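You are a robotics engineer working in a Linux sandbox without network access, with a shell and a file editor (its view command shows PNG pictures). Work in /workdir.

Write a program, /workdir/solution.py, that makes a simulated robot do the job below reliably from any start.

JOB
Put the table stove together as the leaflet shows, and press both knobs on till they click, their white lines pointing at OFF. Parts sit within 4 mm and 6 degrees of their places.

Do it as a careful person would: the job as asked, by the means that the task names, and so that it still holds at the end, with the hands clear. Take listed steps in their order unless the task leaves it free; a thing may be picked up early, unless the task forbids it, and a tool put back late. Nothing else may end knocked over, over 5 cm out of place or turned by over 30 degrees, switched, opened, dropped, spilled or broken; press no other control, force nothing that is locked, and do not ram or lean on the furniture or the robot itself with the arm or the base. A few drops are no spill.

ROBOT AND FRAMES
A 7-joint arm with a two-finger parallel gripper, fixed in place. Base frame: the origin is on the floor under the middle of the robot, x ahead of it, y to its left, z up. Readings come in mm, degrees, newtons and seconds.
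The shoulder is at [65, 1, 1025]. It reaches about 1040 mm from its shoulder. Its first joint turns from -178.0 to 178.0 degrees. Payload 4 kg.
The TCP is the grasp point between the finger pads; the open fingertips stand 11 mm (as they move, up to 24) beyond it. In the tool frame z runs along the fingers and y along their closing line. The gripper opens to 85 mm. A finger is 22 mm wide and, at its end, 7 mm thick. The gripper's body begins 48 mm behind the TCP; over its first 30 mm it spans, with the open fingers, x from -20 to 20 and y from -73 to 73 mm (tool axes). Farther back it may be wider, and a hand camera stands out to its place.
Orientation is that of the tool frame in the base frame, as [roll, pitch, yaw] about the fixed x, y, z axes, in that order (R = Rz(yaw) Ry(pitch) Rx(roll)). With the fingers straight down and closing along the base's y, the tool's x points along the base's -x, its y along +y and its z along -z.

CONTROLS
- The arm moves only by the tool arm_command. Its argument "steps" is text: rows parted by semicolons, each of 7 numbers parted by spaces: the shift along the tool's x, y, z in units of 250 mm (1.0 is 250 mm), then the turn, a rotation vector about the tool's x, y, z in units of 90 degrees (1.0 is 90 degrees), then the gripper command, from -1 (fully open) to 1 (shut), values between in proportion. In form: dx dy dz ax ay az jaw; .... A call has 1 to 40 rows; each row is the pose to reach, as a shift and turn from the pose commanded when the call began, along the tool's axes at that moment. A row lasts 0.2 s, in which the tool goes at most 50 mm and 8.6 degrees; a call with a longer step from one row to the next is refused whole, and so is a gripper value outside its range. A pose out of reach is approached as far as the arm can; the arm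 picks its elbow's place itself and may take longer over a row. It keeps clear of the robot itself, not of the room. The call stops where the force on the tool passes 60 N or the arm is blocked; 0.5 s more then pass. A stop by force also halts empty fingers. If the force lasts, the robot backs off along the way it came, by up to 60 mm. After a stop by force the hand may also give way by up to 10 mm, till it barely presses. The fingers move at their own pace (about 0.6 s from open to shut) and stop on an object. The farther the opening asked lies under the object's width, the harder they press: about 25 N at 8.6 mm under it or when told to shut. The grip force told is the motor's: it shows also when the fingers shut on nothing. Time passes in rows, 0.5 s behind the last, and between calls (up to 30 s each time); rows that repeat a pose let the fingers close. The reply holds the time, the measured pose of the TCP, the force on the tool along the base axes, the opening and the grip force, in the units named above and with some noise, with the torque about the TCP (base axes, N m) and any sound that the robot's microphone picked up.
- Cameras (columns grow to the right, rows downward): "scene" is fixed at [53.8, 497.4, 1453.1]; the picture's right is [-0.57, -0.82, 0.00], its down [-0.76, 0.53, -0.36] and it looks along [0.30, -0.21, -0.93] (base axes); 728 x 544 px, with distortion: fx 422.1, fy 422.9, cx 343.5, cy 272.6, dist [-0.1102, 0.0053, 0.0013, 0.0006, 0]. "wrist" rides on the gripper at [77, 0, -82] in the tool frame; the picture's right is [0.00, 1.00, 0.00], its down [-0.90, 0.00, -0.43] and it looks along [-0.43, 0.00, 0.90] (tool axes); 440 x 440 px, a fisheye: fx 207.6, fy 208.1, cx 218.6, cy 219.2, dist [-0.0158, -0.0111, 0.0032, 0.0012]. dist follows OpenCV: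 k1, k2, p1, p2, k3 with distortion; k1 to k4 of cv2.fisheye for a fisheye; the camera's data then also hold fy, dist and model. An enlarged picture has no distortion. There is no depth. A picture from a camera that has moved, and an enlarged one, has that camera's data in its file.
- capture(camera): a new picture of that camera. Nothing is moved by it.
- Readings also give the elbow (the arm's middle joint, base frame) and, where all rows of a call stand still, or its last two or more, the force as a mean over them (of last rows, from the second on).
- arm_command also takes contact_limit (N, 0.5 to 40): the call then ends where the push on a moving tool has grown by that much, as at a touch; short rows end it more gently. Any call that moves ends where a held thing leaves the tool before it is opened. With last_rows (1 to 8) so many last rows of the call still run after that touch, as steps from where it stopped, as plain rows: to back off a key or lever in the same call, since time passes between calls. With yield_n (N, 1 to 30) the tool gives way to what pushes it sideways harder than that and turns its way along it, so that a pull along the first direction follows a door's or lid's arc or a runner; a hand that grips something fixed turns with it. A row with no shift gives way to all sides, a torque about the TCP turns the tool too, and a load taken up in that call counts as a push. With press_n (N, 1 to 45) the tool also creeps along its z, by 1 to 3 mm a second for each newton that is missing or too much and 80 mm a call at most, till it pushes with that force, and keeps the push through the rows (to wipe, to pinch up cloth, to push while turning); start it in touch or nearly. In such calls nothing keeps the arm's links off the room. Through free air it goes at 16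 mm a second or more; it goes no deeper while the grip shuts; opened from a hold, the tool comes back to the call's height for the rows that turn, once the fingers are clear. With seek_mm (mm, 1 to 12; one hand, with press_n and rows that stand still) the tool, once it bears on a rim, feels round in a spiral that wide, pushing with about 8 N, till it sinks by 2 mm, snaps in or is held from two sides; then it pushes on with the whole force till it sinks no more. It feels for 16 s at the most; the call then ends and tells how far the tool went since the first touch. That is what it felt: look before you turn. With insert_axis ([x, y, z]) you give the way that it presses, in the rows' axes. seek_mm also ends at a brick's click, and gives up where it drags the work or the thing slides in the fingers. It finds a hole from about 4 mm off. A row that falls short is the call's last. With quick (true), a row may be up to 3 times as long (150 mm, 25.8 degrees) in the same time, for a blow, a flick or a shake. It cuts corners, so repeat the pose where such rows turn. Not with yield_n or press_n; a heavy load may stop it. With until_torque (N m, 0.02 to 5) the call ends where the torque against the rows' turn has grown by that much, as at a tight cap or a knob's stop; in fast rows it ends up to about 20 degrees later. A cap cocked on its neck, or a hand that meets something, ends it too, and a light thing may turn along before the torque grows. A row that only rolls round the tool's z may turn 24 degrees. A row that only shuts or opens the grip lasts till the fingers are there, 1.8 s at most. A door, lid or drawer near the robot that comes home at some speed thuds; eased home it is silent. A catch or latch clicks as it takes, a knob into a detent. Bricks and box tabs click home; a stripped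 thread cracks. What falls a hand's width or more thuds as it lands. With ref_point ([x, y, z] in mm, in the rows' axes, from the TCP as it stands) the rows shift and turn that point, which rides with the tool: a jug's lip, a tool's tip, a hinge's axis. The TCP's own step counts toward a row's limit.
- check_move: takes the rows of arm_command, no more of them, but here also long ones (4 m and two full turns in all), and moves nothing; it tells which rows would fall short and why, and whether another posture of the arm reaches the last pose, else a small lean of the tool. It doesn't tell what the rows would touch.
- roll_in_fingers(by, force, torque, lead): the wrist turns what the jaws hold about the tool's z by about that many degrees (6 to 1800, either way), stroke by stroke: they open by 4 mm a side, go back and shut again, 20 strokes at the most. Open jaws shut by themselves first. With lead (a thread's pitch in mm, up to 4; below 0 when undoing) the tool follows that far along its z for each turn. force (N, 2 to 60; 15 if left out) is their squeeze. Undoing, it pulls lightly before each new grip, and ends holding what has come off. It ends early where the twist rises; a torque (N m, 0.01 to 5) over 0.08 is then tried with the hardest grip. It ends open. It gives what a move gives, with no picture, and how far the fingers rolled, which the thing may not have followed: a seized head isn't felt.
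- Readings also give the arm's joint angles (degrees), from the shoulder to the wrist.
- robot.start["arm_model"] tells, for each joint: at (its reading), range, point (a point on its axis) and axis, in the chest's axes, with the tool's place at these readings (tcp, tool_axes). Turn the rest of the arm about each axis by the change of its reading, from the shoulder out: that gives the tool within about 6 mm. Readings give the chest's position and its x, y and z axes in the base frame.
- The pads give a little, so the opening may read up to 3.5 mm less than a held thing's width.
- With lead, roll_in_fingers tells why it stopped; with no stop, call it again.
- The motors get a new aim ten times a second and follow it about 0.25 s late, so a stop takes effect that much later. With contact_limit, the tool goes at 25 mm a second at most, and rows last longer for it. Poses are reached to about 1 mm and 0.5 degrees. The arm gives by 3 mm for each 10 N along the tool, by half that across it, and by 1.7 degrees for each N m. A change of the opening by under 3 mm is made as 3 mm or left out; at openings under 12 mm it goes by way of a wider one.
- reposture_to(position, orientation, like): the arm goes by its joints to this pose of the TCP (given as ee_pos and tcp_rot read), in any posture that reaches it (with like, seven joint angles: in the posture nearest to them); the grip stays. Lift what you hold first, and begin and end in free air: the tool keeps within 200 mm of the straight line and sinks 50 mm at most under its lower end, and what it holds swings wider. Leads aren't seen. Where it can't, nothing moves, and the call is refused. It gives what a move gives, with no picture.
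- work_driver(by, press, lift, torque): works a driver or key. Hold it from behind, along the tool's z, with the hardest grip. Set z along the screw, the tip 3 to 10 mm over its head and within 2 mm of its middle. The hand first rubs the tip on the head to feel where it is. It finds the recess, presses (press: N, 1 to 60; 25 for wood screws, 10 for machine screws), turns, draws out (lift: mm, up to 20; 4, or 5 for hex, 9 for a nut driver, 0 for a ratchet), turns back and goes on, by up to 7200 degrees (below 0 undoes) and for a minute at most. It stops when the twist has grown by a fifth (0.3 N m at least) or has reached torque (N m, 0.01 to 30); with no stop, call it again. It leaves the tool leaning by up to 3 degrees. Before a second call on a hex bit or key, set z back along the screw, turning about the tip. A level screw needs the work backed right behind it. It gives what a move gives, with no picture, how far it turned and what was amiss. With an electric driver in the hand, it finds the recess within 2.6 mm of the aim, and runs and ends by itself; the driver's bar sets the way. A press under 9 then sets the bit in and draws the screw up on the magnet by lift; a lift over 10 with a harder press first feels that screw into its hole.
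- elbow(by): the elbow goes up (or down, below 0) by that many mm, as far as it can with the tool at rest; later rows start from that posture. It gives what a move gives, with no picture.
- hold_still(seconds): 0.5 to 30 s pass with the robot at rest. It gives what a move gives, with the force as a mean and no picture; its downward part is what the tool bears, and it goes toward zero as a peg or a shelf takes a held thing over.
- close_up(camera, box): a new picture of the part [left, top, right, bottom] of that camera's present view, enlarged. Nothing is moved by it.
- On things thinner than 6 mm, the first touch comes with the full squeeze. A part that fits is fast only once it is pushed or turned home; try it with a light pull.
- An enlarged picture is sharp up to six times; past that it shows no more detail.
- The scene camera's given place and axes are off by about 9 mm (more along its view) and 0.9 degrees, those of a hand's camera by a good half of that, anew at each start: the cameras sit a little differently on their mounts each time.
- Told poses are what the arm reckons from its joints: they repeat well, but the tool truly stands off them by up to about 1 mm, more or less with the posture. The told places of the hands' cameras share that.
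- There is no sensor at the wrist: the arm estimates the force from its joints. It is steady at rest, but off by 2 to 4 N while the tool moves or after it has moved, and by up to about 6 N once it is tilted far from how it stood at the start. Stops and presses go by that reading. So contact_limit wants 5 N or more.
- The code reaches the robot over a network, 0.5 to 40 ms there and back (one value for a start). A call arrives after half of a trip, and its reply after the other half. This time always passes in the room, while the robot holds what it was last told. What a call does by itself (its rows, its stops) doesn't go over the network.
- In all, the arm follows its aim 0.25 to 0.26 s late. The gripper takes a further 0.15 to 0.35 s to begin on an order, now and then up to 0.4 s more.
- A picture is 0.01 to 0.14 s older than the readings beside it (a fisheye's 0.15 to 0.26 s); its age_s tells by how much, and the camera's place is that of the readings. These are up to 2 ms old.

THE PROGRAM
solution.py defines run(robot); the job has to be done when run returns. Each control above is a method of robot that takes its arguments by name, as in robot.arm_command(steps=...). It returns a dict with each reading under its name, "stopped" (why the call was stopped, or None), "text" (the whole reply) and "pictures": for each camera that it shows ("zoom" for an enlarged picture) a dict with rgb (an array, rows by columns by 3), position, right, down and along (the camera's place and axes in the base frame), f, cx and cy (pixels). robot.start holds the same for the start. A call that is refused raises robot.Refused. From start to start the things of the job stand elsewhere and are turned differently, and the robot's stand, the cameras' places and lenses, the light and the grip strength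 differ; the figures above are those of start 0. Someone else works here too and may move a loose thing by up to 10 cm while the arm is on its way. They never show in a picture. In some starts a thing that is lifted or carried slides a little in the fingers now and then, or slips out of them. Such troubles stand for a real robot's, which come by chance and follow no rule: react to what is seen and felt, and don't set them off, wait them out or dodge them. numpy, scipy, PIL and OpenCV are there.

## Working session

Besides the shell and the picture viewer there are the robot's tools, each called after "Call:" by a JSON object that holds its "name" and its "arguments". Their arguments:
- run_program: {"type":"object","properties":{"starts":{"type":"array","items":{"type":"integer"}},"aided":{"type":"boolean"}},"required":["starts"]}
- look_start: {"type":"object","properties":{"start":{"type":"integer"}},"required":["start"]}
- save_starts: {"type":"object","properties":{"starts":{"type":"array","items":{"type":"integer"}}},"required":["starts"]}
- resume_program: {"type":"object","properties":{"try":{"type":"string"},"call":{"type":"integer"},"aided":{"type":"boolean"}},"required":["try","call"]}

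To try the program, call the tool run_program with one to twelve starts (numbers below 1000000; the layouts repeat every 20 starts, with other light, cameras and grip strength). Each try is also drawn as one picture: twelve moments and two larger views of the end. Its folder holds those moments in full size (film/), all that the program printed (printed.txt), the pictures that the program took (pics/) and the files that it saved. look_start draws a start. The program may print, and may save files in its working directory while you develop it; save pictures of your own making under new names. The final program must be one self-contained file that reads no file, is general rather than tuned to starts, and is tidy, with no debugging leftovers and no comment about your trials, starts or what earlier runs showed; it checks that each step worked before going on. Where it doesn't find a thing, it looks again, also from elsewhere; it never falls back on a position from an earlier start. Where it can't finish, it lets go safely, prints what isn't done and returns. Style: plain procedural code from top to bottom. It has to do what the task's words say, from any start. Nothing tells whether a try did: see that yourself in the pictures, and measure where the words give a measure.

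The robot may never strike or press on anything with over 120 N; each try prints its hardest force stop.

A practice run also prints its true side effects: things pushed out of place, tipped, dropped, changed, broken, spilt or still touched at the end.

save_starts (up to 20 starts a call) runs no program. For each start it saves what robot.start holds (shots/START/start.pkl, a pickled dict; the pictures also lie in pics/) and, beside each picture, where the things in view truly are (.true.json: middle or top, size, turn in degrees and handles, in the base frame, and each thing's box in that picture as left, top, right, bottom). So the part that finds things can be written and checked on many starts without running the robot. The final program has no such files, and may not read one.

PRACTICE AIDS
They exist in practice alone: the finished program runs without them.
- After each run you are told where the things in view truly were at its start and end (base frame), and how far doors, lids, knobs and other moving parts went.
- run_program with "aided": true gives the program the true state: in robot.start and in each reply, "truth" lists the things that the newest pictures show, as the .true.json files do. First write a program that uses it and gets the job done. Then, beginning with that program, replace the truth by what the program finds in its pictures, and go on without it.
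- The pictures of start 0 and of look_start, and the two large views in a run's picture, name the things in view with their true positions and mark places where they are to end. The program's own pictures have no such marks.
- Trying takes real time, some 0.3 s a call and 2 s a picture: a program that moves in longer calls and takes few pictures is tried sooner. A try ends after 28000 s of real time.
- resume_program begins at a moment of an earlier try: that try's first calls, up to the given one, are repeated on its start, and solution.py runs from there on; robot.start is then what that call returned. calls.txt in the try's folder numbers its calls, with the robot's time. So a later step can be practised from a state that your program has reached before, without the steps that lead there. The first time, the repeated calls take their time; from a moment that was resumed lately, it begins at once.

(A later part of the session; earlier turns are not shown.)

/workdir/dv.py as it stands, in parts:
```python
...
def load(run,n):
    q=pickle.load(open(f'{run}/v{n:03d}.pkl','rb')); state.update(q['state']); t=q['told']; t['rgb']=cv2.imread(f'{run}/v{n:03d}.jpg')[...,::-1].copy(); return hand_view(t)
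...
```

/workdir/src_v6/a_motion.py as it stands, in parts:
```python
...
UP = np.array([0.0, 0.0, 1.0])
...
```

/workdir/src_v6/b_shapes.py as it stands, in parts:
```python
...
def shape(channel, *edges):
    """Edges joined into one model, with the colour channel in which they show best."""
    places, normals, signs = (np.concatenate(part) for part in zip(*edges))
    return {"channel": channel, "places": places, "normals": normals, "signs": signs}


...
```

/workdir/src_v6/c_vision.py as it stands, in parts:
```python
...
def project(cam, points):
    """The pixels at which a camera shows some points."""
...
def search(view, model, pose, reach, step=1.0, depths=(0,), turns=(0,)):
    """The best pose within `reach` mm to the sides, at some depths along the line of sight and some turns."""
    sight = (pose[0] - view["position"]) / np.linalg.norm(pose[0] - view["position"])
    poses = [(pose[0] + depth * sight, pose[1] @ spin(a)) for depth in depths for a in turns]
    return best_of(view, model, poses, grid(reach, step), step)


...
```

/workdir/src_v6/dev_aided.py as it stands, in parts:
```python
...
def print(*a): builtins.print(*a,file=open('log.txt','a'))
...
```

```bash
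cd /workdir; cat src/z_dev.py; cat dv.py; ls runs/036_start6 | head -30; grep -n "fit_lying\|stands_at\|find_fallen" runs/036_start6/log.txt | head -60
```

```text
# ---- dev logging
import builtins, pickle, time, traceback
np.set_printoptions(precision=1, suppress=True, linewidth=200)
_L = open("log.txt", "a"); _D = [0]; _N = [0]; _T = [0.0]; _C = [0]
def _log(*a): builtins.print(" " * _D[0] + f"[{_C[0]} p{_N[0]}]", *a, file=_L, flush=True)
def _f(v):
    if isinstance(v, dict) and "kind" in v: return f"<{v['kind']} {_f(v['pose'])} s{v['score']:.2f}>"
    if isinstance(v, tuple) and len(v) == 2 and getattr(v[1], "shape", 0) == (3, 3):
        return f"{v[0]}y{angle_of(v[1][:, 0]):.1f}t{np.degrees(np.arccos(np.clip(v[1][2, 2], -1, 1))):.1f}"
    if isinstance(v, (tuple, list)): return "(" + " ".join(_f(x) for x in v) + ")"
    if isinstance(v, (float, np.floating)): return f"{v:.2f}"
    if isinstance(v, str): return v[:160]
    return str(v)
def _wrap(name, show=lambda a, k: _f([x for x in a[1:] if getattr(x, "shape", 0) != (3, 3)]), extra=lambda: "", enter=False):
    fn = globals()[name]
    def w(*a, **k):
        if enter: _log(">", name, show(a, k))
        _D[0] += 1
        try: r = fn(*a, **k)
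        finally: _D[0] -= 1
        _log(name, "" if enter else show(a, k), "->", _f(r), extra()); return r
    globals()[name] = w
_hv = hand_view
def hand_view(picture):
    v = _hv(picture); _N[0] += 1
    pickle.dump({"told": {k: x for k, x in picture.items() if k != "rgb"}, "state": {k: x for k, x in state.items() if k != "lens"}}, open(f"v{_N[0]:03d}.pkl", "wb"))
    cv2.imwrite(f"v{_N[0]:03d}.jpg", picture["rgb"][..., ::-1], [cv2.IMWRITE_JPEG_QUALITY, 96])
    return v
_rf = fit_in_hand
def fit_in_hand(*a):
    r = _rf(*a); state["q"] = r[1]; return r
_send = send
def send(robot, poses, **o):
    r = _send(robot, poses, **o)
    if (r["stopped"] and "contact_limit" not in o) or "heard" in r["text"] or "press_n" in o: _log("STOP" if r["stopped"] else "text", (r["stopped"] or "")[:200], r["text"].partition("heard")[2][:60], state["p"], state["force"], state["gap"])
    if not r['stopped'] and np.linalg.norm(state["p"] - poses[-1][0]) > 6 and not state["clicked"] and 'press_n' not in o: _log('SHORT', poses[-1][0], state['p'], r['joint angles'], r['text'].partition('elbow')[2][25:200].replace(chr(10), ' '))
    builtins.print(_C[0], r['joint angles'], state['p'], file=open('joints.txt', 'a'))
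    return r
_none = lambda a, k: ""
_wrap("fit_part", enter=True)
_wrap("see_stove", extra=lambda: _f(state["stove"]))
_wrap("calibrate", extra=lambda: f"{_f(state['stove'])} {np.round(state['mount'], 2).tolist()}")
_wrap("look_around", _none, lambda: " ".join(f"{t['kind']}{t['pose'][0][:2].round().astype(int).tolist()}{t['score']:.2f}" for t in state["loose"]))
_wrap("measure", lambda a, k: _f(a[1:4]))
_wrap("plan_grip", _none)
_wrap("check_hold", _none, lambda: f"{state['held'][0]} tilt {np.degrees(np.cross(UP, held_pose()[1][:, 2]) @ state['R'])} q {state.get('q', 0):.2f} gap {state['gap']}")
_wrap("move_by_joints", extra=lambda: str(state["joints"]))
_wrap("check_stove", extra=lambda: _f(state["stove"]))
for _n in ("take", "set_in_place", "inspect", "put_back"): _wrap(_n, _none)
_wrap("lower", _none, lambda: f"{held_pose()[0]} F{state['force']}")
_wrap("fit_lying", lambda a, k: _f(a[1:3]), lambda: "")
_wrap("stands_at", _none); _wrap("regain_posture", _none, enter=True); _wrap("find_fallen"); _wrap("turn_up", _none, lambda: str(state["joints"]))
_wrap("plan_turn", _none); _wrap("pull_clear", lambda a, k: _f(a[1:3]) + _f(off_the_stove(a[2][0])[0]), lambda: str(state["dropped"])); _wrap("pinch", _none, lambda: str(state["gap"]))
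_wrap("find_leaning", extra=lambda: " ".join(_f(t) for t in state["loose"] if t["kind"] in ("tray", "support")))
for _n in ("feel_for_seat", "press_home"): _wrap(_n, _none, lambda: f"{held_pose()[0]} F{state['force']}")
class _R:
    def __init__(s, r): s.r = r; s.start = r.start; s.Refused = r.Refused
    def __getattr__(s, n):
        def f(**k):
            _C[0] += 1; r = getattr(s.r, n)(**k); _T[0] = r.get("t", _T[0]); return r
        return f
_run = run
def run(robot):
    t0 = time.process_time()
    try: _run(_R(robot))
    except Exception: _log(traceback.format_exc()); print(traceback.format_exc()[-600:])
    _log("END", _T[0], "cpu", round(time.process_time() - t0))
import pickle,glob,os,sys
exec(''.join(open('/workdir/src/'+f).read() for f in ['a_motion.py','b_shapes.py','c_vision.py','d_look.py','f_fallen.py','e_job.py']))
np.set_printoptions(precision=2,suppress=True,linewidth=170)
from mont import mont
def load(run,n):
    q=pickle.load(open(f'{run}/v{n:03d}.pkl','rb')); state.update(q['state']); t=q['told']; t['rgb']=cv2.imread(f'{run}/v{n:03d}.jpg')[...,::-1].copy(); return hand_view(t)
def draw(v,model,pose,z=1,im=None):
    if im is None: im=cv2.resize(v['rgb'][...,::-1],None,fx=z,fy=z,interpolation=cv2.INTER_CUBIC)
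    local,uv,ac,found,sc=match(v,model,pose,0.6)
    for u,f in zip(project(v,pose[0]+local@pose[1].T),found): cv2.circle(im,tuple(int(round(((a+.5)*z-.5)*16)) for a in u),16,(0,255,0) if f else (0,0,255),-1,cv2.LINE_AA,4)
    return im
if __name__=='__main__':
    fs=[]
    for a in sys.argv[2:]:
        if '_' in a: run='runs/'+a
        else: fs.append(f'{run}/v{int(a):03d}.jpg')
    mont(fs,'v/m.png',int(sys.argv[1]),440)
calls.txt
film
film.png
joints.txt
log.txt
pics
printed.txt
solution.py
v001.jpg
v001.pkl
v002.jpg
v002.pkl
v003.jpg
v003.pkl
v004.jpg
v004.pkl
v005.jpg
v005.pkl
v006.jpg
v006.pkl
v007.jpg
v007.pkl
v008.jpg
v008.pkl
v009.jpg
v009.pkl
v010.jpg
v010.pkl
v011.jpg
v011.pkl
56:  [164 p55] fit_lying (large cup [225.4 449.1 740.3]) -> ([217.4 450.3 770. ]y28.3t88.4 0.38) 
57:  [164 p55] fit_lying (large cup [350.7 389.  740.3]) -> ([351.4 387.9 748.1]y-164.5t178.8 0.00) 
58:  [164 p55] fit_lying (large cup [196.2 458.  740.3]) -> ([196.2 456.5 767.8]y177.6t51.3 0.93) 
59:  [168 p56] fit_lying (large cup [196.2 458.  740.3]) -> ([195.9 456.6 764.8]y172.6t50.5 0.93) 
60:  [168 p56] stands_at  -> False 
61: [168 p56] find_fallen (large cup) -> [195.9 456.6 764.8]y172.6t50.5 
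96:  [266 p81] fit_lying (small cup [586.6 323.5 810.3]) -> ([590.2 316.7 833.6]y133.4t90.0 0.46) 
97:  [266 p81] fit_lying (small cup [502.8 205.6 740.3]) -> ([503.9 205.4 748. ]y167.9t170.2 0.00) 
98:  [266 p81] fit_lying (small cup [363.8 385.6 740.3]) -> ([363.7 386.1 764.2]y-2.2t53.5 0.68) 
99:  [266 p81] fit_lying (small cup [541.3 244.6 740.3]) -> ([539.1 243.4 754. ]y-98.7t168.0 0.88) 
100:  [270 p82] fit_lying (small cup [541.3 244.6 740.3]) -> ([541.8 241.9 754.1]y-93.6t170.5 0.68) 
101:  [270 p82] fit_lying (small cup [381.3 199.1 740.3]) -> ([381.9 195.2 764. ]y26.9t50.4 0.49) 
102:  [270 p82] fit_lying (small cup [384.8 271.6 740.3]) -> ([378.  276.9 764.2]y-81.1t54.0 0.60) 
103: [270 p82] find_fallen (small cup) -> None 
108:  [284 p93] fit_lying (small cup [586.6 323.5 810.3]) -> ([590.  317.3 833.9]y-74.0t90.6 0.41) 
109:  [284 p93] fit_lying (small cup [502.8 204.8 740.3]) -> ([503.8 205.1 748.1]y160.1t169.5 0.00) 
110:  [284 p93] fit_lying (small cup [362.3 382.8 740.3]) -> ([363.5 386.2 764.3]y6.6t52.9 0.65) 
111:  [284 p93] fit_lying (small cup [539.8 242.3 740.3]) -> ([539.6 243.9 760.3]y174.5t43.5 0.81) 
112:  [288 p94] fit_lying (small cup [539.8 242.3 740.3]) -> ([539.9 241.  753.9]y-101.4t163.5 0.65) 
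113:  [288 p94] fit_lying (small cup [379.3 277.3 740.3]) -> ([378.2 276.3 764.1]y-75.0t56.2 0.56) 
114:  [288 p94] fit_lying (small cup [381.8 201.3 740.3]) -> ([383.6 195.  763.9]y-16.8t57.2 0.47) 
115: [288 p94] find_fallen (small cup) -> None 
117:  [298 p101] fit_lying (small cup [497.5 696.1 810.3]) -> ([493.3 699.2 833.9]y40.5t57.6 0.47) 
118:  [298 p101] fit_lying (small cup [438.  678.1 810.3]) -> ([437.4 678.5 836.1]y-133.2t55.3 0.53) 
119:  [298 p101] fit_lying (small cup [ 54.5 799.6 740.3]) -> ([ 55.6 789.2 764.2]y135.0t56.3 0.35) 
120:  [298 p101] fit_lying (small cup [381.5 692.1 810.3]) -> ([381.3 693.3 833.9]y-43.4t55.2 0.47) 
121:  [298 p101] fit_lying (small cup [425.  757.1 810.3]) -> ([428.3 759.5 834.2]y47.8t56.1 0.42) 
122: [298 p101] find_fallen (small cup) -> None 
125:  [308 p109] fit_lying (small cup [ 91.6 397.7 740.3]) -> ([ 92.  396.9 766.2]y67.8t57.4 0.69) 
126:  [308 p109] fit_lying (small cup [312.1 616.7 810.3]) -> ([312.1 620.1 833.4]y64.8t89.2 0.60) 
127:  [308 p109] fit_lying (small cup [249.6 797.7 740.3]) -> ([252.6 801.  763.7]y-164.1t91.2 0.47) 
128:  [308 p109] fit_lying (small cup [325.1 405.2 740.3]) -> ([337.  395.5 763.6]y159.3t54.8 0.60) 
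129:  [308 p109] fit_lying (small cup [353.1 685.2 810.3]) -> ([360.6 693.1 834.1]y99.9t80.8 0.47) 
130: [308 p109] find_fallen (small cup) -> None 
135:  [320 p119] fit_lying (small cup [504.2 205.6 740.3]) -> ([503.7 205.  747.9]y175.3t178.0 0.00) 
136:  [320 p119] fit_lying (small cup [539.2 241.1 740.3]) -> ([538.3 239.4 748.1]y-170.8t176.2 0.60) 
137:  [320 p119] fit_lying (small cup [348.2 384.6 740.3]) -> ([353.3 390.8 764.9]y-82.3t54.4 0.60) 
138:  [320 p119] fit_lying (small cup [440.7 582.1 810.3]) -> ([441.2 579.9 834. ]y-124.9t48.3 0.60) 
139:  [320 p119] fit_lying (small cup [256.7 237.1 740.3]) -> ([257.1 237.9 764.4]y29.2t60.6 0.72) 
140:  [324 p120] fit_lying (small cup [256.7 237.1 740.3]) -> ([266.  240.1 764.4]y19.6t54.0 0.00) 
141: [324 p120] find_fallen (small cup) -> None 
146:  [337 p130] fit_lying (small cup [503.1 207.9 740.3]) -> ([504.  205.2 748.1]y148.8t178.0 0.00) 
147:  [337 p130] fit_lying (small cup [423.1  82.9 740.3]) -> ([422.3  79.7 764.2]y11.0t54.9 0.48) 
148:  [337 p130] fit_lying (small cup [503.1 269.4 740.3]) -> ([496.8 278.7 762.9]y-160.0t88.7 0.46) 
149:  [337 p130] fit_lying (small cup [698.1 341.4 810.3]) -> ([699. 343. 834.]y-91.8t83.5 0.51) 
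150:  [337 p130] fit_lying (small cup [552.1 232.9 740.3]) -> ([544.7 233.3 764.7]y-15.9t119.8 0.52) 
151: [337 p130] find_fallen (small cup) -> None 
153:  [346 p137] fit_lying (small cup [635.  399.6 810.3]) -> ([633.  401.7 833.7]y15.9t54.7 0.42) 
154:  [346 p137] fit_lying (small cup [883.  221.6 740.3]) -> ([882.6 220.8 763.7]y25.5t87.4 0.38) 
155:  [346 p137] fit_lying (small cup [887.5 306.1 740.3]) -> ([889.4 304.7 764.2]y108.0t55.1 0.41) 
156:  [346 p137] fit_lying (small cup [534.  311.1 810.3]) -> ([538.  311.5 834.7]y-133.1t60.0 0.59) 
157:  [346 p137] fit_lying (small cup [779.  381.6 810.3]) -> ([780.6 379.5 835.3]y134.8t73.7 0.43) 
158: [346 p137] find_fallen (small cup) -> None 
162:  [357 p146] fit_lying (small cup [361.5 396.7 740.3]) -> ([362.2 390.2 764.3]y57.8t54.1 0.70) 
163:  [357 p146] fit_lying (small cup [447.5 646.2 810.3]) -> ([452.5 636.6 834.1]y-102.7t55.4 0.62) 
164:  [357 p146] fit_lying (small cup [631.  449.2 810.3]) -> ([637.2 447.  834. ]y-111.9t55.4 0.55) 
165:  [357 p146] fit_lying (small cup [377.5 282.2 740.3]) -> ([379.7 280.  763.8]y75.9t91.1 0.67) 
166:  [357 p146] fit_lying (small cup [495.  693.2 810.3]) -> ([499.4 688.7 833.8]y39.8t52.7 0.43) 
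167: [357 p146] find_fallen (small cup) -> None 
172:  [369 p156] fit_lying (small cup [343.  387.  740.3]) -> ([345.  385.7 764.1]y-168.7t46.7 0.72) 
```

```bash
cd /workdir; cat src/b_shapes.py; cat src/c_vision.py
```

```text
# ---------------------------------------------------------------- the stove and its parts

# The stove's frame lies in the middle of its top; x runs to the small burner and y from the knobs to OFF.
STOVE_HALF = np.array([260.0, 135.0])
STOVE_HEIGHT = 70.0
RED_LENGTH = 499.0            # of the red part of its top
WORK_HEIGHT = 800.0           # a first guess of the height of its top
LARGE_BURNER, SMALL_BURNER = (-135.0, 29.7), (135.0, 29.7)
PANEL, LEFT_SPINDLE, RIGHT_SPINDLE = (0.0, -95.3), (-45.0, -95.3), (45.0, -95.3)
MARKS = [("panel", PANEL), ("large tube", LARGE_BURNER), ("small tube", SMALL_BURNER)]

# What stands out of the stove (tubes, spindles and the inlet at its side): place, top and radius.
STOVE_POSTS = [(LARGE_BURNER, 14, 19), (SMALL_BURNER, 14, 19), (LEFT_SPINDLE, 14, 3), (RIGHT_SPINDLE, 14, 3),
               ((270, 80), -25, 14)]

# The leaflet's steps.
STEPS = [("tray", LARGE_BURNER), ("tray", SMALL_BURNER), ("large cup", LARGE_BURNER), ("small cup", SMALL_BURNER),
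         ("large head", LARGE_BURNER), ("small head", SMALL_BURNER), ("cap", LARGE_BURNER),
         ("support", LARGE_BURNER), ("support", SMALL_BURNER), ("knob", LEFT_SPINDLE), ("knob", RIGHT_SPINDLE)]

# Radius and height.
SIZES = {"tray": (70, 12.5), "large cup": (29.5, 32), "small cup": (23.5, 32), "large head": (29.5, 19),
         "small head": (23.5, 19), "cap": (14, 19), "support": (90, 64), "knob": (20, 26),
         "panel": (82, 0), "dots": (36, 0), "large tube": (19, 14), "small tube": (19, 14)}

# The turns to try for a thing whose turn shows in a picture.
TURNS = {"large head": np.arange(0, 10, 1.5), "small head": np.arange(0, 10, 1.5), "support": np.arange(0, 90, 1.5),
         "knob": np.arange(0, 360, 4), "panel": (-2, 0, 2)}

# The width of a part between the fingers, and the height of the fingertips over its base.
GRIPS = {"tray": (48, 3.5), "large cup": (59, 17), "small cup": (47, 17), "large head": (59, 7), "small head": (47, 7),
         "cap": (28, 9), "support": (5, 48), "knob": (12, 11)}
OPENING = 15.0                # by how much the open fingers are wider than the part
HAND_ROOM = 60.0              # nearer to the stove's side than this, a part cannot be gripped in every way

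# The height of a fitted part's base over the stove's top, and how deep it sinks into or round what it goes on.
SEATS = {"tray": (0, 14), "large cup": (2, 12), "small cup": (2, 12), "large head": (28, 7), "small head": (28, 7),
         "cap": (39, 9), "support": (0, 13), "knob": (1, 13)}
SEATED = 2.8                  # a part that stops higher than this over its seat has met a rim

# What the camera aims at to set a part down, and the height of that thing's base.
GOES_ON = {"tray": ("tube", 0), "large cup": ("tube", 0), "small cup": ("tube", 0), "large head": ("large cup", 2),
           "small head": ("small cup", 2), "cap": ("large head", 28), "support": ("tray", 0), "knob": ("dots", 0)}

# Where the camera looks down on the table: to the right of the stove's middle, beyond it, and the hand's twist.
SURVEY = [(-360, -10, 0), (-330, -235, 0), (0, -235, 0), (330, -235, 0), (360, -10, 0)]
SECOND_SURVEY = [(0, -40, 0), (-180, -310, 0), (180, -310, 0), (0, -200, 90), (-300, -200, -70), (300, -200, 70),
                 (-340, 90, -30), (340, 90, 30)]


# ---------------------------------------------------------------- their shapes, as edges seen from above
# An edge point has up to four places; the one that forms the outline from the camera is used. Its normal points
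# away from the material, and its sign tells whether the picture gets brighter (+1) or darker (-1) that way.

def edge(base, normal, profile, sign):
    profile = np.array(list(profile) + [profile[-1]] * (4 - len(profile)), float)
    places = base[:, None] + normal[:, None] * profile[None, :, :1] + UP * profile[None, :, 1:]
    return places, normal, np.full(len(base), sign)


def circle(profile, sign=0, count=40, at=(0, 0)):
    """A round outline from (radius, height) pairs; negative radii make it the outline of a hole."""
    normal = np.array([unit(a) for a in np.arange(count) * 360 / count])
    return edge(np.tile([*at, 0.0], (count, 1)), normal, profile, sign)


def line(facing, offset, span, heights, sign, count):
    """A straight edge that faces a direction, `offset` from the middle and reaching over `span` to its left."""
    base = np.outer(np.linspace(*span, count), unit(facing + 90))
    return edge(base, np.tile(unit(facing), (count, 1)), [(offset, z) for z in heights], sign)


def shape(channel, *edges):
    """Edges joined into one model, with the colour channel in which they show best."""
    places, normals, signs = (np.concatenate(part) for part in zip(*edges))
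    return {"channel": channel, "places": places, "normals": normals, "signs": signs}


def cup_shape(r):
    return shape("pale", circle([(8.85, 24.5)], 1, 48), circle([(r - 5.1, 31.15)], 0, 32),
                 circle([(r - 4.1, 32.15)], 0, 32), circle([(r, 31.6)], 0, 32))


def head_shape(r):
    ports = [circle([(0.72, 17)], 1, 4, unit(a)[:2] * (r - 3.4)) for a in range(0, 360, 10)]
    return shape("red", circle([(r, 14.8)], 0, 48), *ports)


def support_arm(a):
    heights = (50.5, 63.3)
    return [line(a + 90, 2.3, (-86, -45), heights, 1, 8), line(a - 90, 2.3, (45, 86), heights, 1, 8),
            line(a, 89.9, (-1, 1), heights[1:], 1, 3), line(a + 180, -42.3, (-1, 1), heights, 1, 3)]


def dots_shape(*spindles):
    """The large and the small white dot beside each of some spindles."""
    return shape("pale", *[circle([(r, 0.2)], -1, 16, (x + dx, dy))
                           for x in spindles for r, dx, dy in ((4.95, -31.2, 1.95), (3.05, 0, -29.0))])


SUPPORT_RING = [circle([(79.6, 0), (79.6, 6)], 1, 48), circle([(-72.6, 0), (-72.6, 6)], 1, 48)]
KNOB_SKIRT = circle([(19.9, -0.3), (19.9, 2.9)], 1, 48)
KNOB_LINE = [line(90, 1.4, (-15, -4), (26.1,), -1, 10), line(-90, 1.4, (4, 15), (26.1,), -1, 10),
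             line(0, 16.25, (-0.6, 0.6), (26.1,), -1, 6), line(180, -2.8, (-0.6, 0.6), (26.1,), -1, 6)]
SHAPES = {
    "tray": shape("pale", circle([(69.9, 12.5)], 0, 48), circle([(68.3, 12.1)], 0, 48), circle([(62.8, 2.1)], 0, 48),
                  circle([(24.5, 11.9)], 0, 24), circle([(21, 12.3)], 0, 24)),
    "large cup": cup_shape(29.5),
    "small cup": cup_shape(23.5),
    "large head": head_shape(29.5),
    "small head": head_shape(23.5),
    "cap": shape("red", circle([(14, 7.6), (14, 16.7)], 1, 64)),
    "support": shape("red", SUPPORT_RING[0], *[e for a in (0, 90, 180, 270) for e in support_arm(a)]),
    "knob": shape("red", KNOB_SKIRT, *KNOB_LINE),
    "panel": dots_shape(LEFT_SPINDLE[0], RIGHT_SPINDLE[0]),
    "dots": dots_shape(0),
    "large tube": shape("pale", circle([(19, 13.8)], -1, 32), circle([(-15.5, 12.8)], -1, 32)),
    "small tube": shape("pale", circle([(19, 13.8)], -1, 32), circle([(-12.4, 12.8)], -1, 32)),
}

# Coarser shapes, for a whole picture of the table.
FROM_AFAR = {
    "support": shape("red", *SUPPORT_RING),
    "tray": shape("pale", circle([(69.2, 12.3)], 0, 40), circle([(62.8, 2.1)], 0, 40), circle([(22.5, 12)], 0, 16)),
    "large head": shape("brass", circle([(29.5, 14.8)], -1, 32), circle([(-10, 18)], -1, 8)),
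    "small head": shape("brass", circle([(23.5, 14.8)], -1, 32)),
    "large cup": shape("pale", circle([(8.85, 24.5)], 1, 24), circle([(24.9, 31.5)], 0, 24),
                       circle([(29.5, 31.6)], 0, 16)),
    "small cup": shape("pale", circle([(8.85, 24.5)], 1, 24), circle([(18.9, 31.5)], 0, 24),
                       circle([(23.5, 31.6)], 0, 16)),
    "knob": shape("red", circle([(19.9, 0), (19.9, 2.9)], 1, 32)),
    "cap": shape("red", circle([(14, 7.6), (14, 16.7)], 1, 32)),
}


# ---------------------------------------------------------------- the parts that can fall over, as solids

def drum(*profile):
    """Points on a round piece, from (radius, height) pairs."""
    return np.array([unit(a) * r + UP * z for r, z in profile for a in range(0, 360, 10)])


def solid(width, middle, tilts, *pieces):
    """A part as two convex pieces round the height where it is `width` wide, with the tilts at which it can lie."""
    return {"channel": "any", "width": width, "rests": tilts, "pieces": [piece - UP * middle for piece in pieces],
            "signs": np.zeros(48)}


KNOB_BLADE = np.array([(x, y, z) for x in (-6, 6) for y in (-17.8, 17.8) for z in (3, 26)], float)
SOLIDS = {
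    "cap": solid(28, 12, (180, 90, 62), drum((9, 0), (9.8, 1), (9.8, 7.6)), drum((14, 7.6), (14, 16.7), (9, 18.8))),
    "large head": solid(59, 10.5, (180, 90), drum((22, 0), (23.5, 1.5), (23.5, 6)),
                        drum((29.5, 6), (29.5, 14.8), (26, 17), (15, 19))),
    "small head": solid(47, 10.5, (180, 90), drum((16, 0), (17.5, 1.5), (17.5, 6)),
                        drum((23.5, 6), (23.5, 14.8), (20, 17), (12, 19))),
    "large cup": solid(59, 24, (180, 90, 50), drum((13, 0), (14.5, 1.5), (14.5, 13)),
                       drum((26, 13), (29.5, 16), (29.5, 32))),
    "small cup": solid(47, 24, (180, 90, 55), drum((10, 0), (11.5, 1.5), (11.5, 13)),
                       drum((20, 13), (23.5, 16), (23.5, 32))),
    "knob": solid(39, 14, (180, 121), drum((19.9, 0), (19.9, 2.9)), KNOB_BLADE),
}


# ---------------------------------------------------------------- cameras

def project(cam, points):
    """The pixels at which a camera shows some points."""
    d = points - cam["position"]
    x, y, z = d @ cam["right"], d @ cam["down"], d @ cam["along"]
    if cam.get("model") == "fisheye":
        r = np.hypot(x, y) + 1e-9
        t = np.arctan2(r, z)
        scale = t * np.polyval([*cam["dist"][::-1], 1], t * t) / r
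    else:
        scale = 1 / np.maximum(z, 1e-3)
        if cam.get("model") == "radial":
            r2 = (x * x + y * y) * scale ** 2
            scale = scale * np.where(r2 < 2.5, 1 + cam["dist"][0] * r2 + cam["dist"][1] * r2 * r2, 1e3)
    return np.stack([cam["cx"] + cam["f"] * x * scale, cam["cy"] + cam.get("fy", cam["f"]) * y * scale], -1)


def mounted(told, mount):
    """A hand camera's data, corrected by the shift and turn of its mount."""
    axes = np.column_stack([told["right"], told["down"], told["along"]])
    right, down, along = (axes @ turn(mount[3:])).T
    return {**told, "position": told["position"] + axes @ mount[:3], "right": right, "down": down, "along": along}


def hand_view(picture):
    """A picture of the hand camera, with the pose of the hand that took it."""
    axes = np.column_stack([picture["right"], picture["down"], picture["along"]]) @ state["camera axes"].T
    hand = picture["position"] - axes @ state["camera at"]
    return {**mounted(picture, state["mount"]), "told": picture, "hand": (hand, axes), "gap": state["gap"],
            "slopes": {}}


def sample(image, uv):
    uv = np.clip(uv, -9, 9000).astype(np.float32)
    flat = uv.reshape(len(uv), -1, 2)
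    return cv2.remap(image, flat[..., 0], flat[..., 1], cv2.INTER_LINEAR).reshape(uv.shape[:-1] + image.shape[2:])


def slopes(view, channel, blur):
    """Gradient of one colour channel, or of any that is steepest, scaled so that a step of 10 percent gives about 1."""
    if (channel, blur) in view["slopes"]:
        return view["slopes"][channel, blur]
    if channel == "any":
        each = np.array([slopes(view, one, blur) for one in ("red", "pale", "brass")])
        slope = np.take_along_axis(each, (each ** 2).sum(3, keepdims=True).argmax(0)[None], 0)[0]
    else:
        r, g, b = cv2.GaussianBlur(view["rgb"].astype(np.float32), (0, 0), 0.6).transpose(2, 0, 1) + 25
        image = {"red": np.log(r), "pale": np.log(g + b), "brass": np.log(g / b)}[channel]
        image = cv2.GaussianBlur(image, (0, 0), blur) * 25 * float(np.hypot(blur, 1.1))
        slope = np.dstack(np.gradient(image)[::-1])
    view["slopes"][channel, blur] = slope
    return slope


def behind_hand(view, points):
    """Which points the fingers or the gripper hide from the hand camera."""
    p, R = view["hand"]
    eye, points = (view["position"] - p) @ R, (points - p) @ R
    tip, half = tip_length(view["gap"]), view["gap"] / 2
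    z = np.linspace(-60, tip + 0.5, 40)
    share = (z - eye[2]) / np.maximum(points[:, 2:] - eye[2], 1)
    x, y = (abs(eye[k] + share * (points[:, k:k + 1] - eye[k])) for k in (0, 1))
    finger = (x < 12.5) & (y > half - 1) & (y < half + 9 + 0.5 * (tip - z))
    linkage = (z < tip - 38) & (x < 20) & (y > half * (z + 42) / 30 - 4) & (y < half + 36)
    return ((finger | linkage) & (share < 1.03)).any(1)


def behind_stove(view, points):
    """Which points the stove's body hides."""
    p, R = state["stove"]
    eye, points = (view["position"] - p) @ R, (points - p) @ R
    crossing = eye + (points - eye) * eye[2] / np.maximum(eye[2] - points[:, 2:], 1)
    return (points[:, 2] < -10) & (abs(crossing[:, :2]) < STOVE_HALF + 1).all(1)


def unhidden(view, points):
    return ~behind_hand(view, points) & ~behind_stove(view, points)


# ---------------------------------------------------------------- matching a shape to a picture

def edges_from_above(view, model, pose):
    """The edge points of a standing shape: their places on the thing, their normals in the picture and their signs."""
    p, R = pose
    places, normals = model["places"], model["normals"]
    sight = (view["position"] - p) @ R - places[:, 0]
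    skew = (normals * sight).sum(1) / np.maximum(sight[:, 2], 1)
    pick = ((places * normals[:, None]).sum(2) - places[..., 2] * skew[:, None]).argmax(1)
    local = places[np.arange(len(pick)), pick]
    along = project(view, p + (local + np.cross(UP, normals)) @ R.T) - project(view, p + local @ R.T)
    return local, along[:, ::-1] * [-1, 1], model["signs"]


def silhouette(view, model, pose):
    """The same for a solid in any pose, from the hulls of its pieces in the picture."""
    pixels = [project(view, pose[0] + piece @ pose[1].T).astype(np.float32) for piece in model["pieces"]]
    orders = [cv2.convexHull(uv, returnPoints=False)[:, 0] for uv in pixels]
    rows = []
    for piece, uv, order, other in zip(model["pieces"], pixels, orders, (1, 0)):
        loop = np.hstack([piece, uv])[np.r_[order, order[0]]]
        along = np.diff(loop[:, 3:], axis=0)
        arc = np.r_[0, np.cumsum(np.linalg.norm(along, axis=1))]
        marks = (np.arange(40) + 0.5) / 40 * arc[-1]
        points = np.column_stack([np.interp(marks, arc, column) for column in loop.T])
        clear = [cv2.pointPolygonTest(pixels[other][orders[other]], tuple(q), False) < 0 for q in points[:, 3:]]
        rows.append(np.hstack([points[:, :3], along[np.searchsorted(arc, marks) - 1, ::-1] * [1, -1]])[clear])
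    rows = np.vstack(rows)
    return rows[:, :3], rows[:, 3:], np.zeros(len(rows))


def outline(view, model, pose):
    """The model's edge points in sight: their places on the thing, normals in the picture, signs, pixels per mm."""
    local, across, signs = (silhouette if "pieces" in model else edges_from_above)(view, model, pose)
    across = across / (np.linalg.norm(across, axis=1)[:, None] + 1e-9)
    points = pose[0] + local @ pose[1].T
    uv = project(view, points)
    seen = (uv > 3).all(1) & (uv < np.array(view["rgb"].shape[1::-1]) - 4).all(1) & unhidden(view, points)
    return local[seen], across[seen], signs[seen], view["f"] / np.linalg.norm(pose[0] - view["position"])


def agreement(slope, across, signs):
    """From about 0 to 1: how well gradients bear out an edge with this normal and sign."""
    normal = slope[..., 0] * across[..., 0] + slope[..., 1] * across[..., 1]
    tangent = abs(slope[..., 0] * across[..., 1] - slope[..., 1] * across[..., 0])
    strength = np.where(signs == 0, abs(normal), normal * signs)
    return np.maximum(strength - tangent, -0.3 * abs(normal)) / (abs(normal) + tangent + 0.7)


def scan(view, model, pose, shifts, step):
    """The model's score at a pose shifted by each of `shifts`, which lie `step` mm apart."""
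    local, across, signs, scale = outline(view, model, pose)
    if len(local) < 0.3 * len(model["signs"]):
        return np.zeros(len(shifts))
    blur = max(0.75, round(2 * step * scale) / 4)
    uv = project(view, pose[0] + shifts[:, None] + local @ pose[1].T)
    score = agreement(sample(slopes(view, model["channel"], blur), uv), across, signs).sum(1)
    return score / max(len(local), 0.6 * len(model["signs"]))


def score_of(view, model, pose, step):
    return scan(view, model, pose, np.zeros((1, 3)), step)[0]


def grid(reach, step):
    x, y = np.meshgrid(*[np.arange(-reach, reach + step / 2, step)] * 2)
    return np.column_stack([x.ravel(), y.ravel(), np.zeros(x.size)])


def best_of(view, model, poses, shifts, step):
    """The best of some poses, each shifted in every given way."""
    scores = np.array([scan(view, model, pose, shifts, step) for pose in poses])
    scores -= 0.002 * np.linalg.norm(shifts, axis=1)
    i, j = np.unravel_index(scores.argmax(), scores.shape)
    return poses[i][0] + shifts[j], poses[i][1]


def search(view, model, pose, reach, step=1.0, depths=(0,), turns=(0,)):
    """The best pose within `reach` mm to the sides, at some depths along the line of sight and some turns."""
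    sight = (pose[0] - view["position"]) / np.linalg.norm(pose[0] - view["position"])
    poses = [(pose[0] + depth * sight, pose[1] @ spin(a)) for depth in depths for a in turns]
    return best_of(view, model, poses, grid(reach, step), step)


def fit_aslant(view, model, pose, step):
    """Improve a rough pose in its tilt, its place and its distance from the camera."""
    for _ in range(2):
        tilted = [(pose[0], turn(tilt) @ pose[1]) for tilt in grid(3 * step, 1.5 * step)]
        pose = best_of(view, model, tilted, grid(2 * step, step), step)
        pose = search(view, model, pose, 2 * step, step, step * np.arange(-6, 7, 2))
    return pose


def match(view, model, pose, reach):
    """Find each edge point in the picture within `reach` mm: its place on the thing, pixel, normal, and if found."""
    local, across, signs, scale = outline(view, model, pose)
    if len(local) == 0:
        return local, across, across, signs > 0, scale
    reach = max(reach * scale, 1.5)
    offsets = np.arange(-reach - 1, reach + 1.01, 0.25)
    uv = project(view, pose[0] + local @ pose[1].T)
    slope = sample(slopes(view, model["channel"], 1.0), uv[:, None] + offsets[:, None] * across[:, None])
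    normal = (slope * across[:, None]).sum(2)
    strength = cv2.blur(np.where(signs[:, None] == 0, abs(normal), normal * signs[:, None]), (3, 1))
    peak = (strength > np.roll(strength, 1, 1)) & (strength >= np.roll(strength, -1, 1)) & (abs(offsets) <= reach)
    merit = peak * agreement(slope, across[:, None], signs[:, None]) * (1 - 0.4 * (offsets / reach) ** 2)
    best = merit.argmax(1)
    return local, uv + offsets[best, None] * across, across, merit.max(1) > 0.2, scale


def misfit(cam, pose, local, uv, across, scale):
    """How far, in mm, edge points at this pose lie from the edges found for them."""
    return ((project(cam, pose[0] + local @ pose[1].T) - uv) * across).sum(1) / scale


def refine(view, model, pose, slack, frame=np.eye(3)):
    """Fit a pose to the edges, shifting and turning it along the axes of `frame` by about `slack` (mm and degrees).
    Returns the pose and the share of the edge points that were found in place."""
    def posed(x):
        d = x * np.array(slack)
        return pose[0] + frame @ d[:3], turn(frame @ d[3:]) @ pose[1]

    x = np.zeros(6)
    for reach in (2.0, 1.2, 0.7):
        local, uv, across, found, scale = match(view, model, posed(x), reach)
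        if found.sum() < 8:
            return pose, 0.0
        data = local[found], uv[found], across[found], scale
        x = least_squares(lambda x: np.r_[misfit(view, posed(x), *data), 0.5 * x], x, loss="soft_l1", f_scale=0.2).x
    found = match(view, model, posed(x), 0.6)[3]
    return posed(x), found.sum() / max(len(found), 0.3 * len(model["signs"]))


def evenly_dark(view, pose):
    """Whether what shows of the cap's top is black all over, which tells it from holes and shadows."""
    def shades(*profile):
        points = pose[0] + drum(*profile) @ pose[1].T
        return sample(view["rgb"], project(view, points))[unhidden(view, points), 0]

    top, around = shades((3, 18), (7, 18), (11, 18)), shades((19, 12))
    if min(len(top), len(around)) < 10:
        return False
    (low, middle, high), ground = np.percentile(top, (10, 50, 90)), np.median(around)
    return high < max(3 * low, 60, 0.63 * ground) and middle < 0.75 * ground


def fit_standing(view, kind, pose, reach, turns=None, free=True):
    """Find a thing within `reach` mm of a pose; unless it is `free`, it stands upright at that height.
    Returns its pose and the share of its edges found."""
    turns = TURNS.get(kind, (0,)) if turns is None else turns
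    if kind in FROM_AFAR and reach > 10:
        pose, reach = search(view, FROM_AFAR[kind], pose, reach, 1.5), 2.1
    pose = search(view, SHAPES[kind], pose, reach, 0.7, (-3, 0, 3) if free else (0,), turns)
    slack = (4, 4, 2, 2.5, 2.5) if free else (4, 4, 0.1, 0, 0)
    pose, quality = refine(view, SHAPES[kind], pose, (*slack, 3 * (kind in TURNS)))
    if kind == "cap" and not (evenly_dark(view, pose) and tilt_of(pose[1]) < 6):
        quality = 0.0
    return pose, quality


def fit_in_hand(view, kind, pose):
    """Fit a held part, which has most likely stayed as it was but may have slid or swung between the pads."""
    (p, R), (hand, axes), model = pose, view["hand"], SHAPES[kind]
    sight = (p - view["position"]) / np.linalg.norm(p - view["position"])
    frame = np.column_stack([np.cross(axes[:, 1], sight), axes[:, 1], sight])
    pads = hand + axes[:, 2] * (tip_length(view["gap"]) - 6)
    swing, yaw = (0 if kind == "cap" else 12), (3 if kind in TURNS else 0)

    def guess(angle, depth, reach):
        shifts, swung = grid(reach, 0.7), turn(axes[:, 1] * angle)
        poses = [(pads + swung @ (p - pads) + sight * depth, swung @ R @ spin(a)) for a in {-yaw, 0, yaw}]
        return best_of(view, model, poses, shifts[abs(shifts[:, 1]) < 2.2] @ frame.T, 0.7)

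    def merit(pose):
        change = np.linalg.norm(pose[0] - p) + np.degrees(np.linalg.norm(pose[1][:, 2] - R[:, 2]))
        return score_of(view, model, pose, 0.3) - 0.007 * change

    same = refine(view, model, guess(0, 0, 2.1), (2, 2, 0.1, 0.1, 0.1, yaw), frame)
    guesses = sorted((guess(a, depth, 7) for a in range(-swing, swing + 1, 3) for depth in range(-6, 7, 3)), key=merit)
    fits = [refine(view, model, pose, (3, 2, 3, 1, 1 + swing / 4, yaw), frame) for pose in guesses[-4:] + [same[0]]]
    return max([same] + fits, key=lambda fit: merit(fit[0]))
```

```bash
cd /workdir; python3 dv.py 4 036_start6 70 80 82 92 94 115 036_start16 82 83; grep -n "fit_lying\|stands_at\|find_fallen\|fit_part" runs/036_start16/log.txt | head -40
```

```text
15:[63 p26] > fit_part (tray (-135.00 29.70) 2)
29:[92 p33] fit_part  -> True 
30:[92 p33] > fit_part (tray (135.00 29.70) 1)
54:[150 p46] fit_part  -> True 
55:[150 p46] > fit_part (large cup (-135.00 29.70) 1)
68:  [190 p60] fit_lying (large cup [239.7 537.3 809.4]) -> ([253.9 530.  838.9]y2.5t88.7 0.42) 
69:  [190 p60] fit_lying (large cup [175.5 380.  739.4]) -> ([175.  378.  747.4]y175.7t170.9 0.00) 
70:  [190 p60] fit_lying (large cup [110.5 449.  739.4]) -> ([110.2 447.4 746.6]y-178.1t178.4 1.00) 
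71:  [194 p61] fit_lying (large cup [110.5 449.  739.4]) -> ([109.9 447.3 746. ]y-174.7t179.1 0.95) 
72:  [194 p61] stands_at  -> False 
73: [194 p61] find_fallen (large cup) -> [109.9 447.3 746. ]y-174.7t179.1 
105:[273 p78] fit_part  -> True 
106:[273 p78] > fit_part (small cup (135.00 29.70) 1)
120:  [313 p93] fit_lying (small cup [439.2 300.7 809.4]) -> ([434.9 293.8 832.9]y67.8t87.5 0.50) 
121:  [313 p93] fit_lying (small cup [459.3 154.7 739.4]) -> ([456.9 155.8 753. ]y137.8t162.1 0.00) 
122:  [313 p93] fit_lying (small cup [187.3 375.7 739.4]) -> ([186.8 377.7 763.4]y0.4t52.9 0.53) 
123:  [313 p93] fit_lying (small cup [370.8 223.2 739.4]) -> ([372.4 231.9 763.5]y155.9t55.1 0.72) 
124:  [317 p94] fit_lying (small cup [370.8 223.2 739.4]) -> ([376.3 223.  763.1]y9.9t54.5 0.51) 
125:  [317 p94] fit_lying (small cup [244.3 305.7 739.4]) -> ([252.5 307.7 762.8]y-19.6t90.0 0.53) 
126:  [317 p94] fit_lying (small cup [269.3 224.7 739.4]) -> ([274.5 231.8 762.9]y115.8t53.6 0.42) 
127: [317 p94] find_fallen (small cup) -> None 
132:  [331 p105] fit_lying (small cup [439.2 300.7 809.4]) -> ([433.8 295.8 832.9]y-159.1t91.4 0.44) 
133:  [331 p105] fit_lying (small cup [458.2 154.4 739.4]) -> ([456.7 155.8 752.6]y139.6t163.4 0.00) 
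134:  [331 p105] fit_lying (small cup [188.2 378.9 739.4]) -> ([188.1 377.2 764.8]y-1.3t53.1 0.70) 
135:  [331 p105] fit_lying (small cup [370.7 222.4 739.4]) -> ([375.5 223.5 762.9]y-10.4t52.7 0.67) 
136:  [331 p105] fit_lying (small cup [268.2 223.9 739.4]) -> ([272.9 231.5 763. ]y127.4t59.6 0.52) 
137:  [331 p105] fit_lying (small cup [250.7 304.9 739.4]) -> ([251.7 307.3 762.9]y-96.1t90.9 0.51) 
138: [331 p105] find_fallen (small cup) -> None 
140:  [340 p112] fit_lying (small cup [362.2 620.2 809.4]) -> ([355.4 632.7 816.8]y-179.5t178.2 0.63) 
141:  [340 p112] fit_lying (small cup [ 35.7 923.7 739.4]) -> ([ 35.1 913.1 763.2]y134.7t54.6 0.42) 
142:  [340 p112] fit_lying (small cup [303.2 623.7 809.4]) -> ([304.2 621.6 833. ]y66.1t56.2 0.51) 
143:  [340 p112] fit_lying (small cup [123.2 702.2 739.4]) -> ([123.4 701.4 762.9]y-165.7t90.0 0.50) 
144:  [340 p112] fit_lying (small cup [285.7 712.2 809.4]) -> ([285.3 711.6 833.5]y-58.7t54.6 0.43) 
145: [340 p112] find_fallen (small cup) -> None 
148:  [350 p120] fit_lying (small cup [302.5 629.  809.4]) -> ([297.6 628.9 836.8]y-160.1t56.3 0.60) 
149:  [350 p120] fit_lying (small cup [295.  674.5 809.4]) -> ([292.6 674.3 832.9]y-43.8t102.7 0.64) 
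150:  [350 p120] fit_lying (small cup [ 20.  407.5 739.4]) -> ([ 21.6 407.3 763.2]y-140.1t57.0 0.58) 
151:  [350 p120] fit_lying (small cup [169.  408.  739.4]) -> ([170.  394.9 763.5]y155.1t50.7 0.62) 
152:  [350 p120] fit_lying (small cup [220.  669.  809.4]) -> ([222.9 674.3 833.1]y-98.4t58.3 0.49) 
153: [350 p120] find_fallen (small cup) -> None 
```

View /workdir/v/m.png

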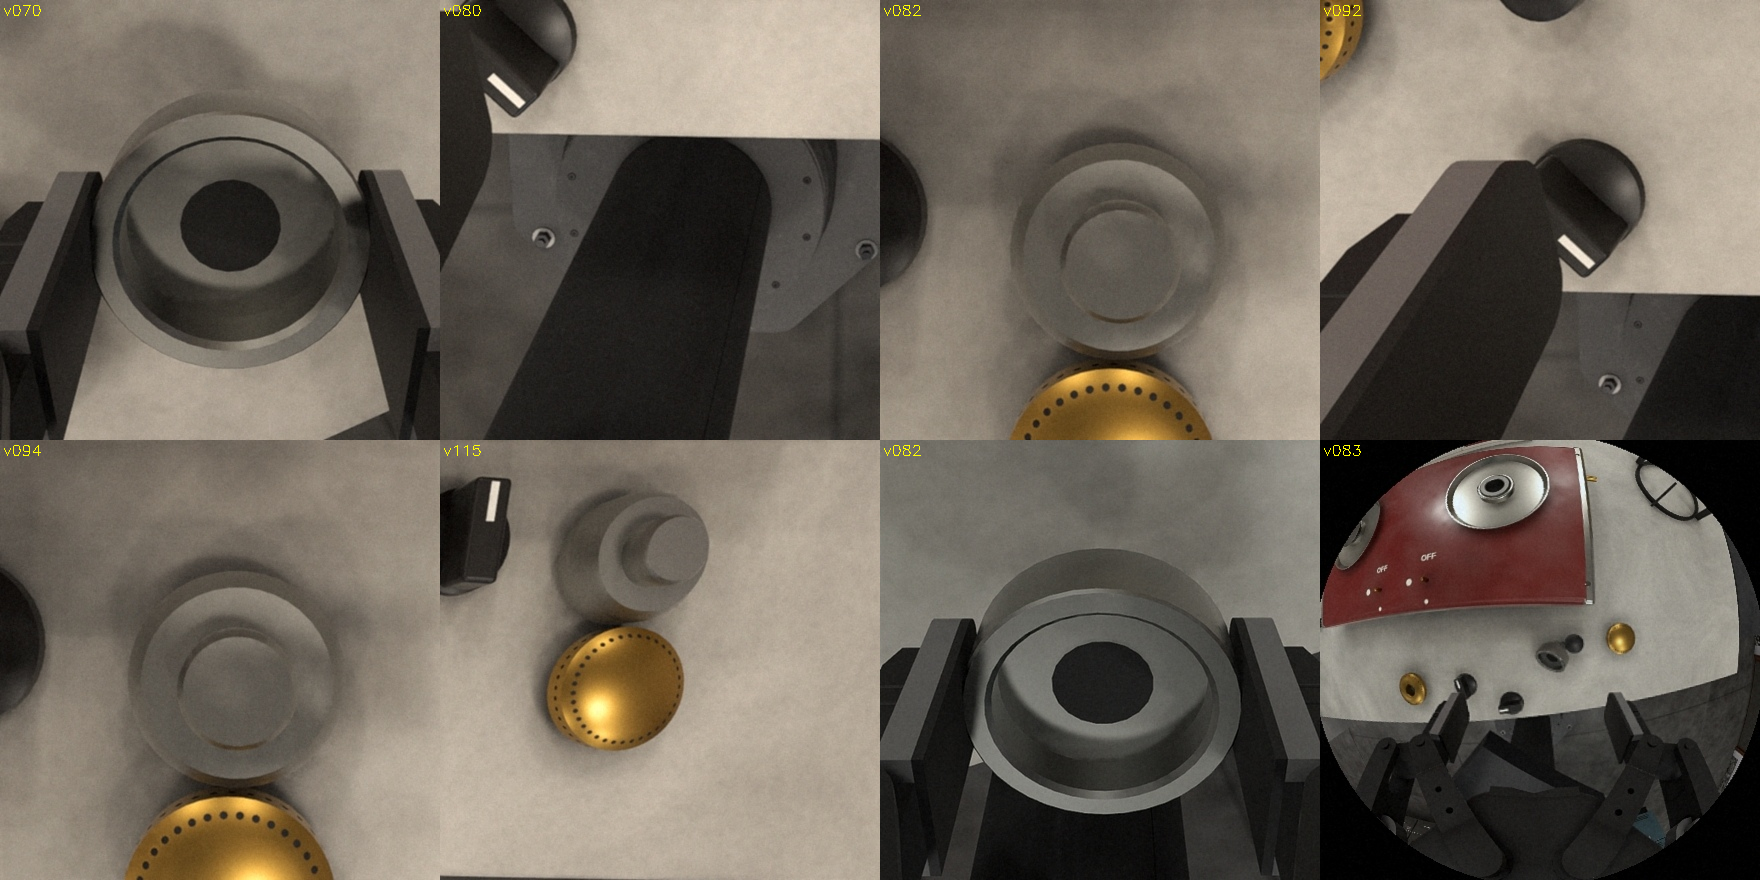

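```bash
cd /workdir; cat t13.py; echo ----; cat t12.py; echo; grep -l "find_fallen (.* cup) -> \[" runs/*/log.txt; grep -h "find_fallen (.*) -> \[" runs/*/log.txt | awk '{print $4,$5}' | cut -d')' -f1 | sort | uniq -c
```

```text
exec(open("dv.py").read().split("if __name__")[0])
for n in range(56,80):
    view=load('runs/031_start6',n)
    if view.get('model')!='fisheye': continue
    kind='large cup'; model, shifts, guesses = SOLIDS[kind], grid(25, 2.5), []
    for ground in grounds(view):
        p, R = best_of(view, model, rests(kind, ground), shifts, 2.5)
        p, R = best_of(view, model, [(p, R)], grid(2, 1), 1)
        if may_lie_at(p):
            guesses.append({"kind": kind, "pose": (p - UP * lowest(kind, R), R), "score": score_of(view, model, (p, R), 1)})
    for g in distinct(guesses)[:5]:
        at=g['pose'][0]; pose,q=fit_lying([view],kind,at)
        print(n,at,round(g['score'],2),round(off_the_stove(at)[0]),round(q,2),round(tilt_of(pose[1])))
----
exec(open("dv.py").read().split("if __name__")[0])
import time,re
ims=[]
def t(run,n,kind,at):
    v=load('runs/'+run,n); t0=time.time(); pose,q=fit_lying([v],kind,np.array(at)); print(run,n,kind,round(q,2),pose[0],round(tilt_of(pose[1])),round(off_the_stove(np.array(at))[0]),round(time.time()-t0,1))
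    ims.append(cv2.resize(draw(v,SOLIDS[kind],pose),(330,330)))
t('035_start19',186,'knob',[221.7,542.5,738.5]); t('035_start19',183,'knob',[229.2,557.4,738.5]); t('035_start19',183,'knob',[221.7,542.5,738.5])
for n in range(62,67): 
    v=load('runs/031_start6',n)
    if v.get('model')!='fisheye' and np.linalg.norm(project(v,np.array([[336.8,534.9,755]]))[0]-220)<60: t('031_start6',n,'large cup',[336.8,534.9,740.])
for run,n,at in (('033_start16',214,[286.2,409.2,739.5]),('033_start6',195,[508.4,330.4,739.5]),('033_start19',156,[301.3,453.7,738.5])): t(run,n,'knob',at)
mont(ims,'v/m.png',4)

runs/020_start2/log.txt
runs/020_start5/log.txt
runs/024_start0/log.txt
runs/024_start17/log.txt
runs/026_start5/log.txt
runs/031_start13/log.txt
runs/031_start6/log.txt
runs/033_start12/log.txt
runs/033_start16/log.txt
runs/033_start18/log.txt
runs/033_start19/log.txt
runs/033_start6/log.txt
runs/034_start19/log.txt
runs/036_start16/log.txt
runs/036_start6/log.txt
     61 (cap
    209 (knob
     42 (large cup
     19 (large head
     11 (small cup
     36 (small head
```

```bash
cd /workdir; cat > t14.py <<'E'
# dataset of fit_lying calls
exec(open("dv.py").read().split("if __name__")[0])
import re
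rows=[]
for lg in sorted(glob.glob('runs/*/log.txt')):
    run=os.path.dirname(lg); L=open(lg).read().split('\n'); pend=[]
    for l in L:
        m=re.search(r'p(\d+)\] fit_lying \((.*?) \[(.*?)\]\) -> \(\[(.*?)\]y(.*?)t(\S+) (\S+)\)',l)
        if m: pend.append((int(m[1]),m[2],np.array(m[3].split(),float),np.array(m[4].split(),float),float(m[6]),float(m[7])))
        m=re.search(r'find_fallen \((.*?)\) -> (.*)',l)
        if m:
            ok=m[2].startswith('[')
            n0=pend[0][0] if pend else 0
            used=set()
            for i,(n,kind,at,p,t,q) in enumerate(pend):
                second=i>0 and np.allclose(pend[i-1][2],at) and n>pend[i-1][0]
                best=None
                for k in ([n] if second else range(n0-5,n0+1)):
                    try: v=load(run,k)
                    except Exception: continue
                    if v.get('model')=='fisheye': continue
                    d=np.linalg.norm(project(v,(at+UP*15)[None])[0]-np.array(v['rgb'].shape[1::-1])/2)
                    if best is None or d<best[0]: best=(d,k)
                if best and best[0]<40:
                    rows.append(dict(run=run,n=best[1],kind=kind,at=at,p=p,t=t,q=q,second=second,pos=ok and np.linalg.norm(at-pend[-1][2])<12))
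            pend=[]
pickle.dump(rows,open('v/lying.pkl','wb'))
from collections import Counter
print(Counter((r['kind'],r['pos']) for r in rows))
E
python3 t14.py; nproc
```

```text
Counter({('knob', np.True_): 398, ('small cup', False): 259, ('large cup', np.False_): 189, ('knob', False): 136, ('cap', np.True_): 110, ('small head', np.True_): 65, ('large cup', np.True_): 58, ('cap', False): 48, ('large head', np.True_): 36, ('small cup', np.True_): 18, ('large head', np.False_): 16, ('small head', np.False_): 3})
2
```

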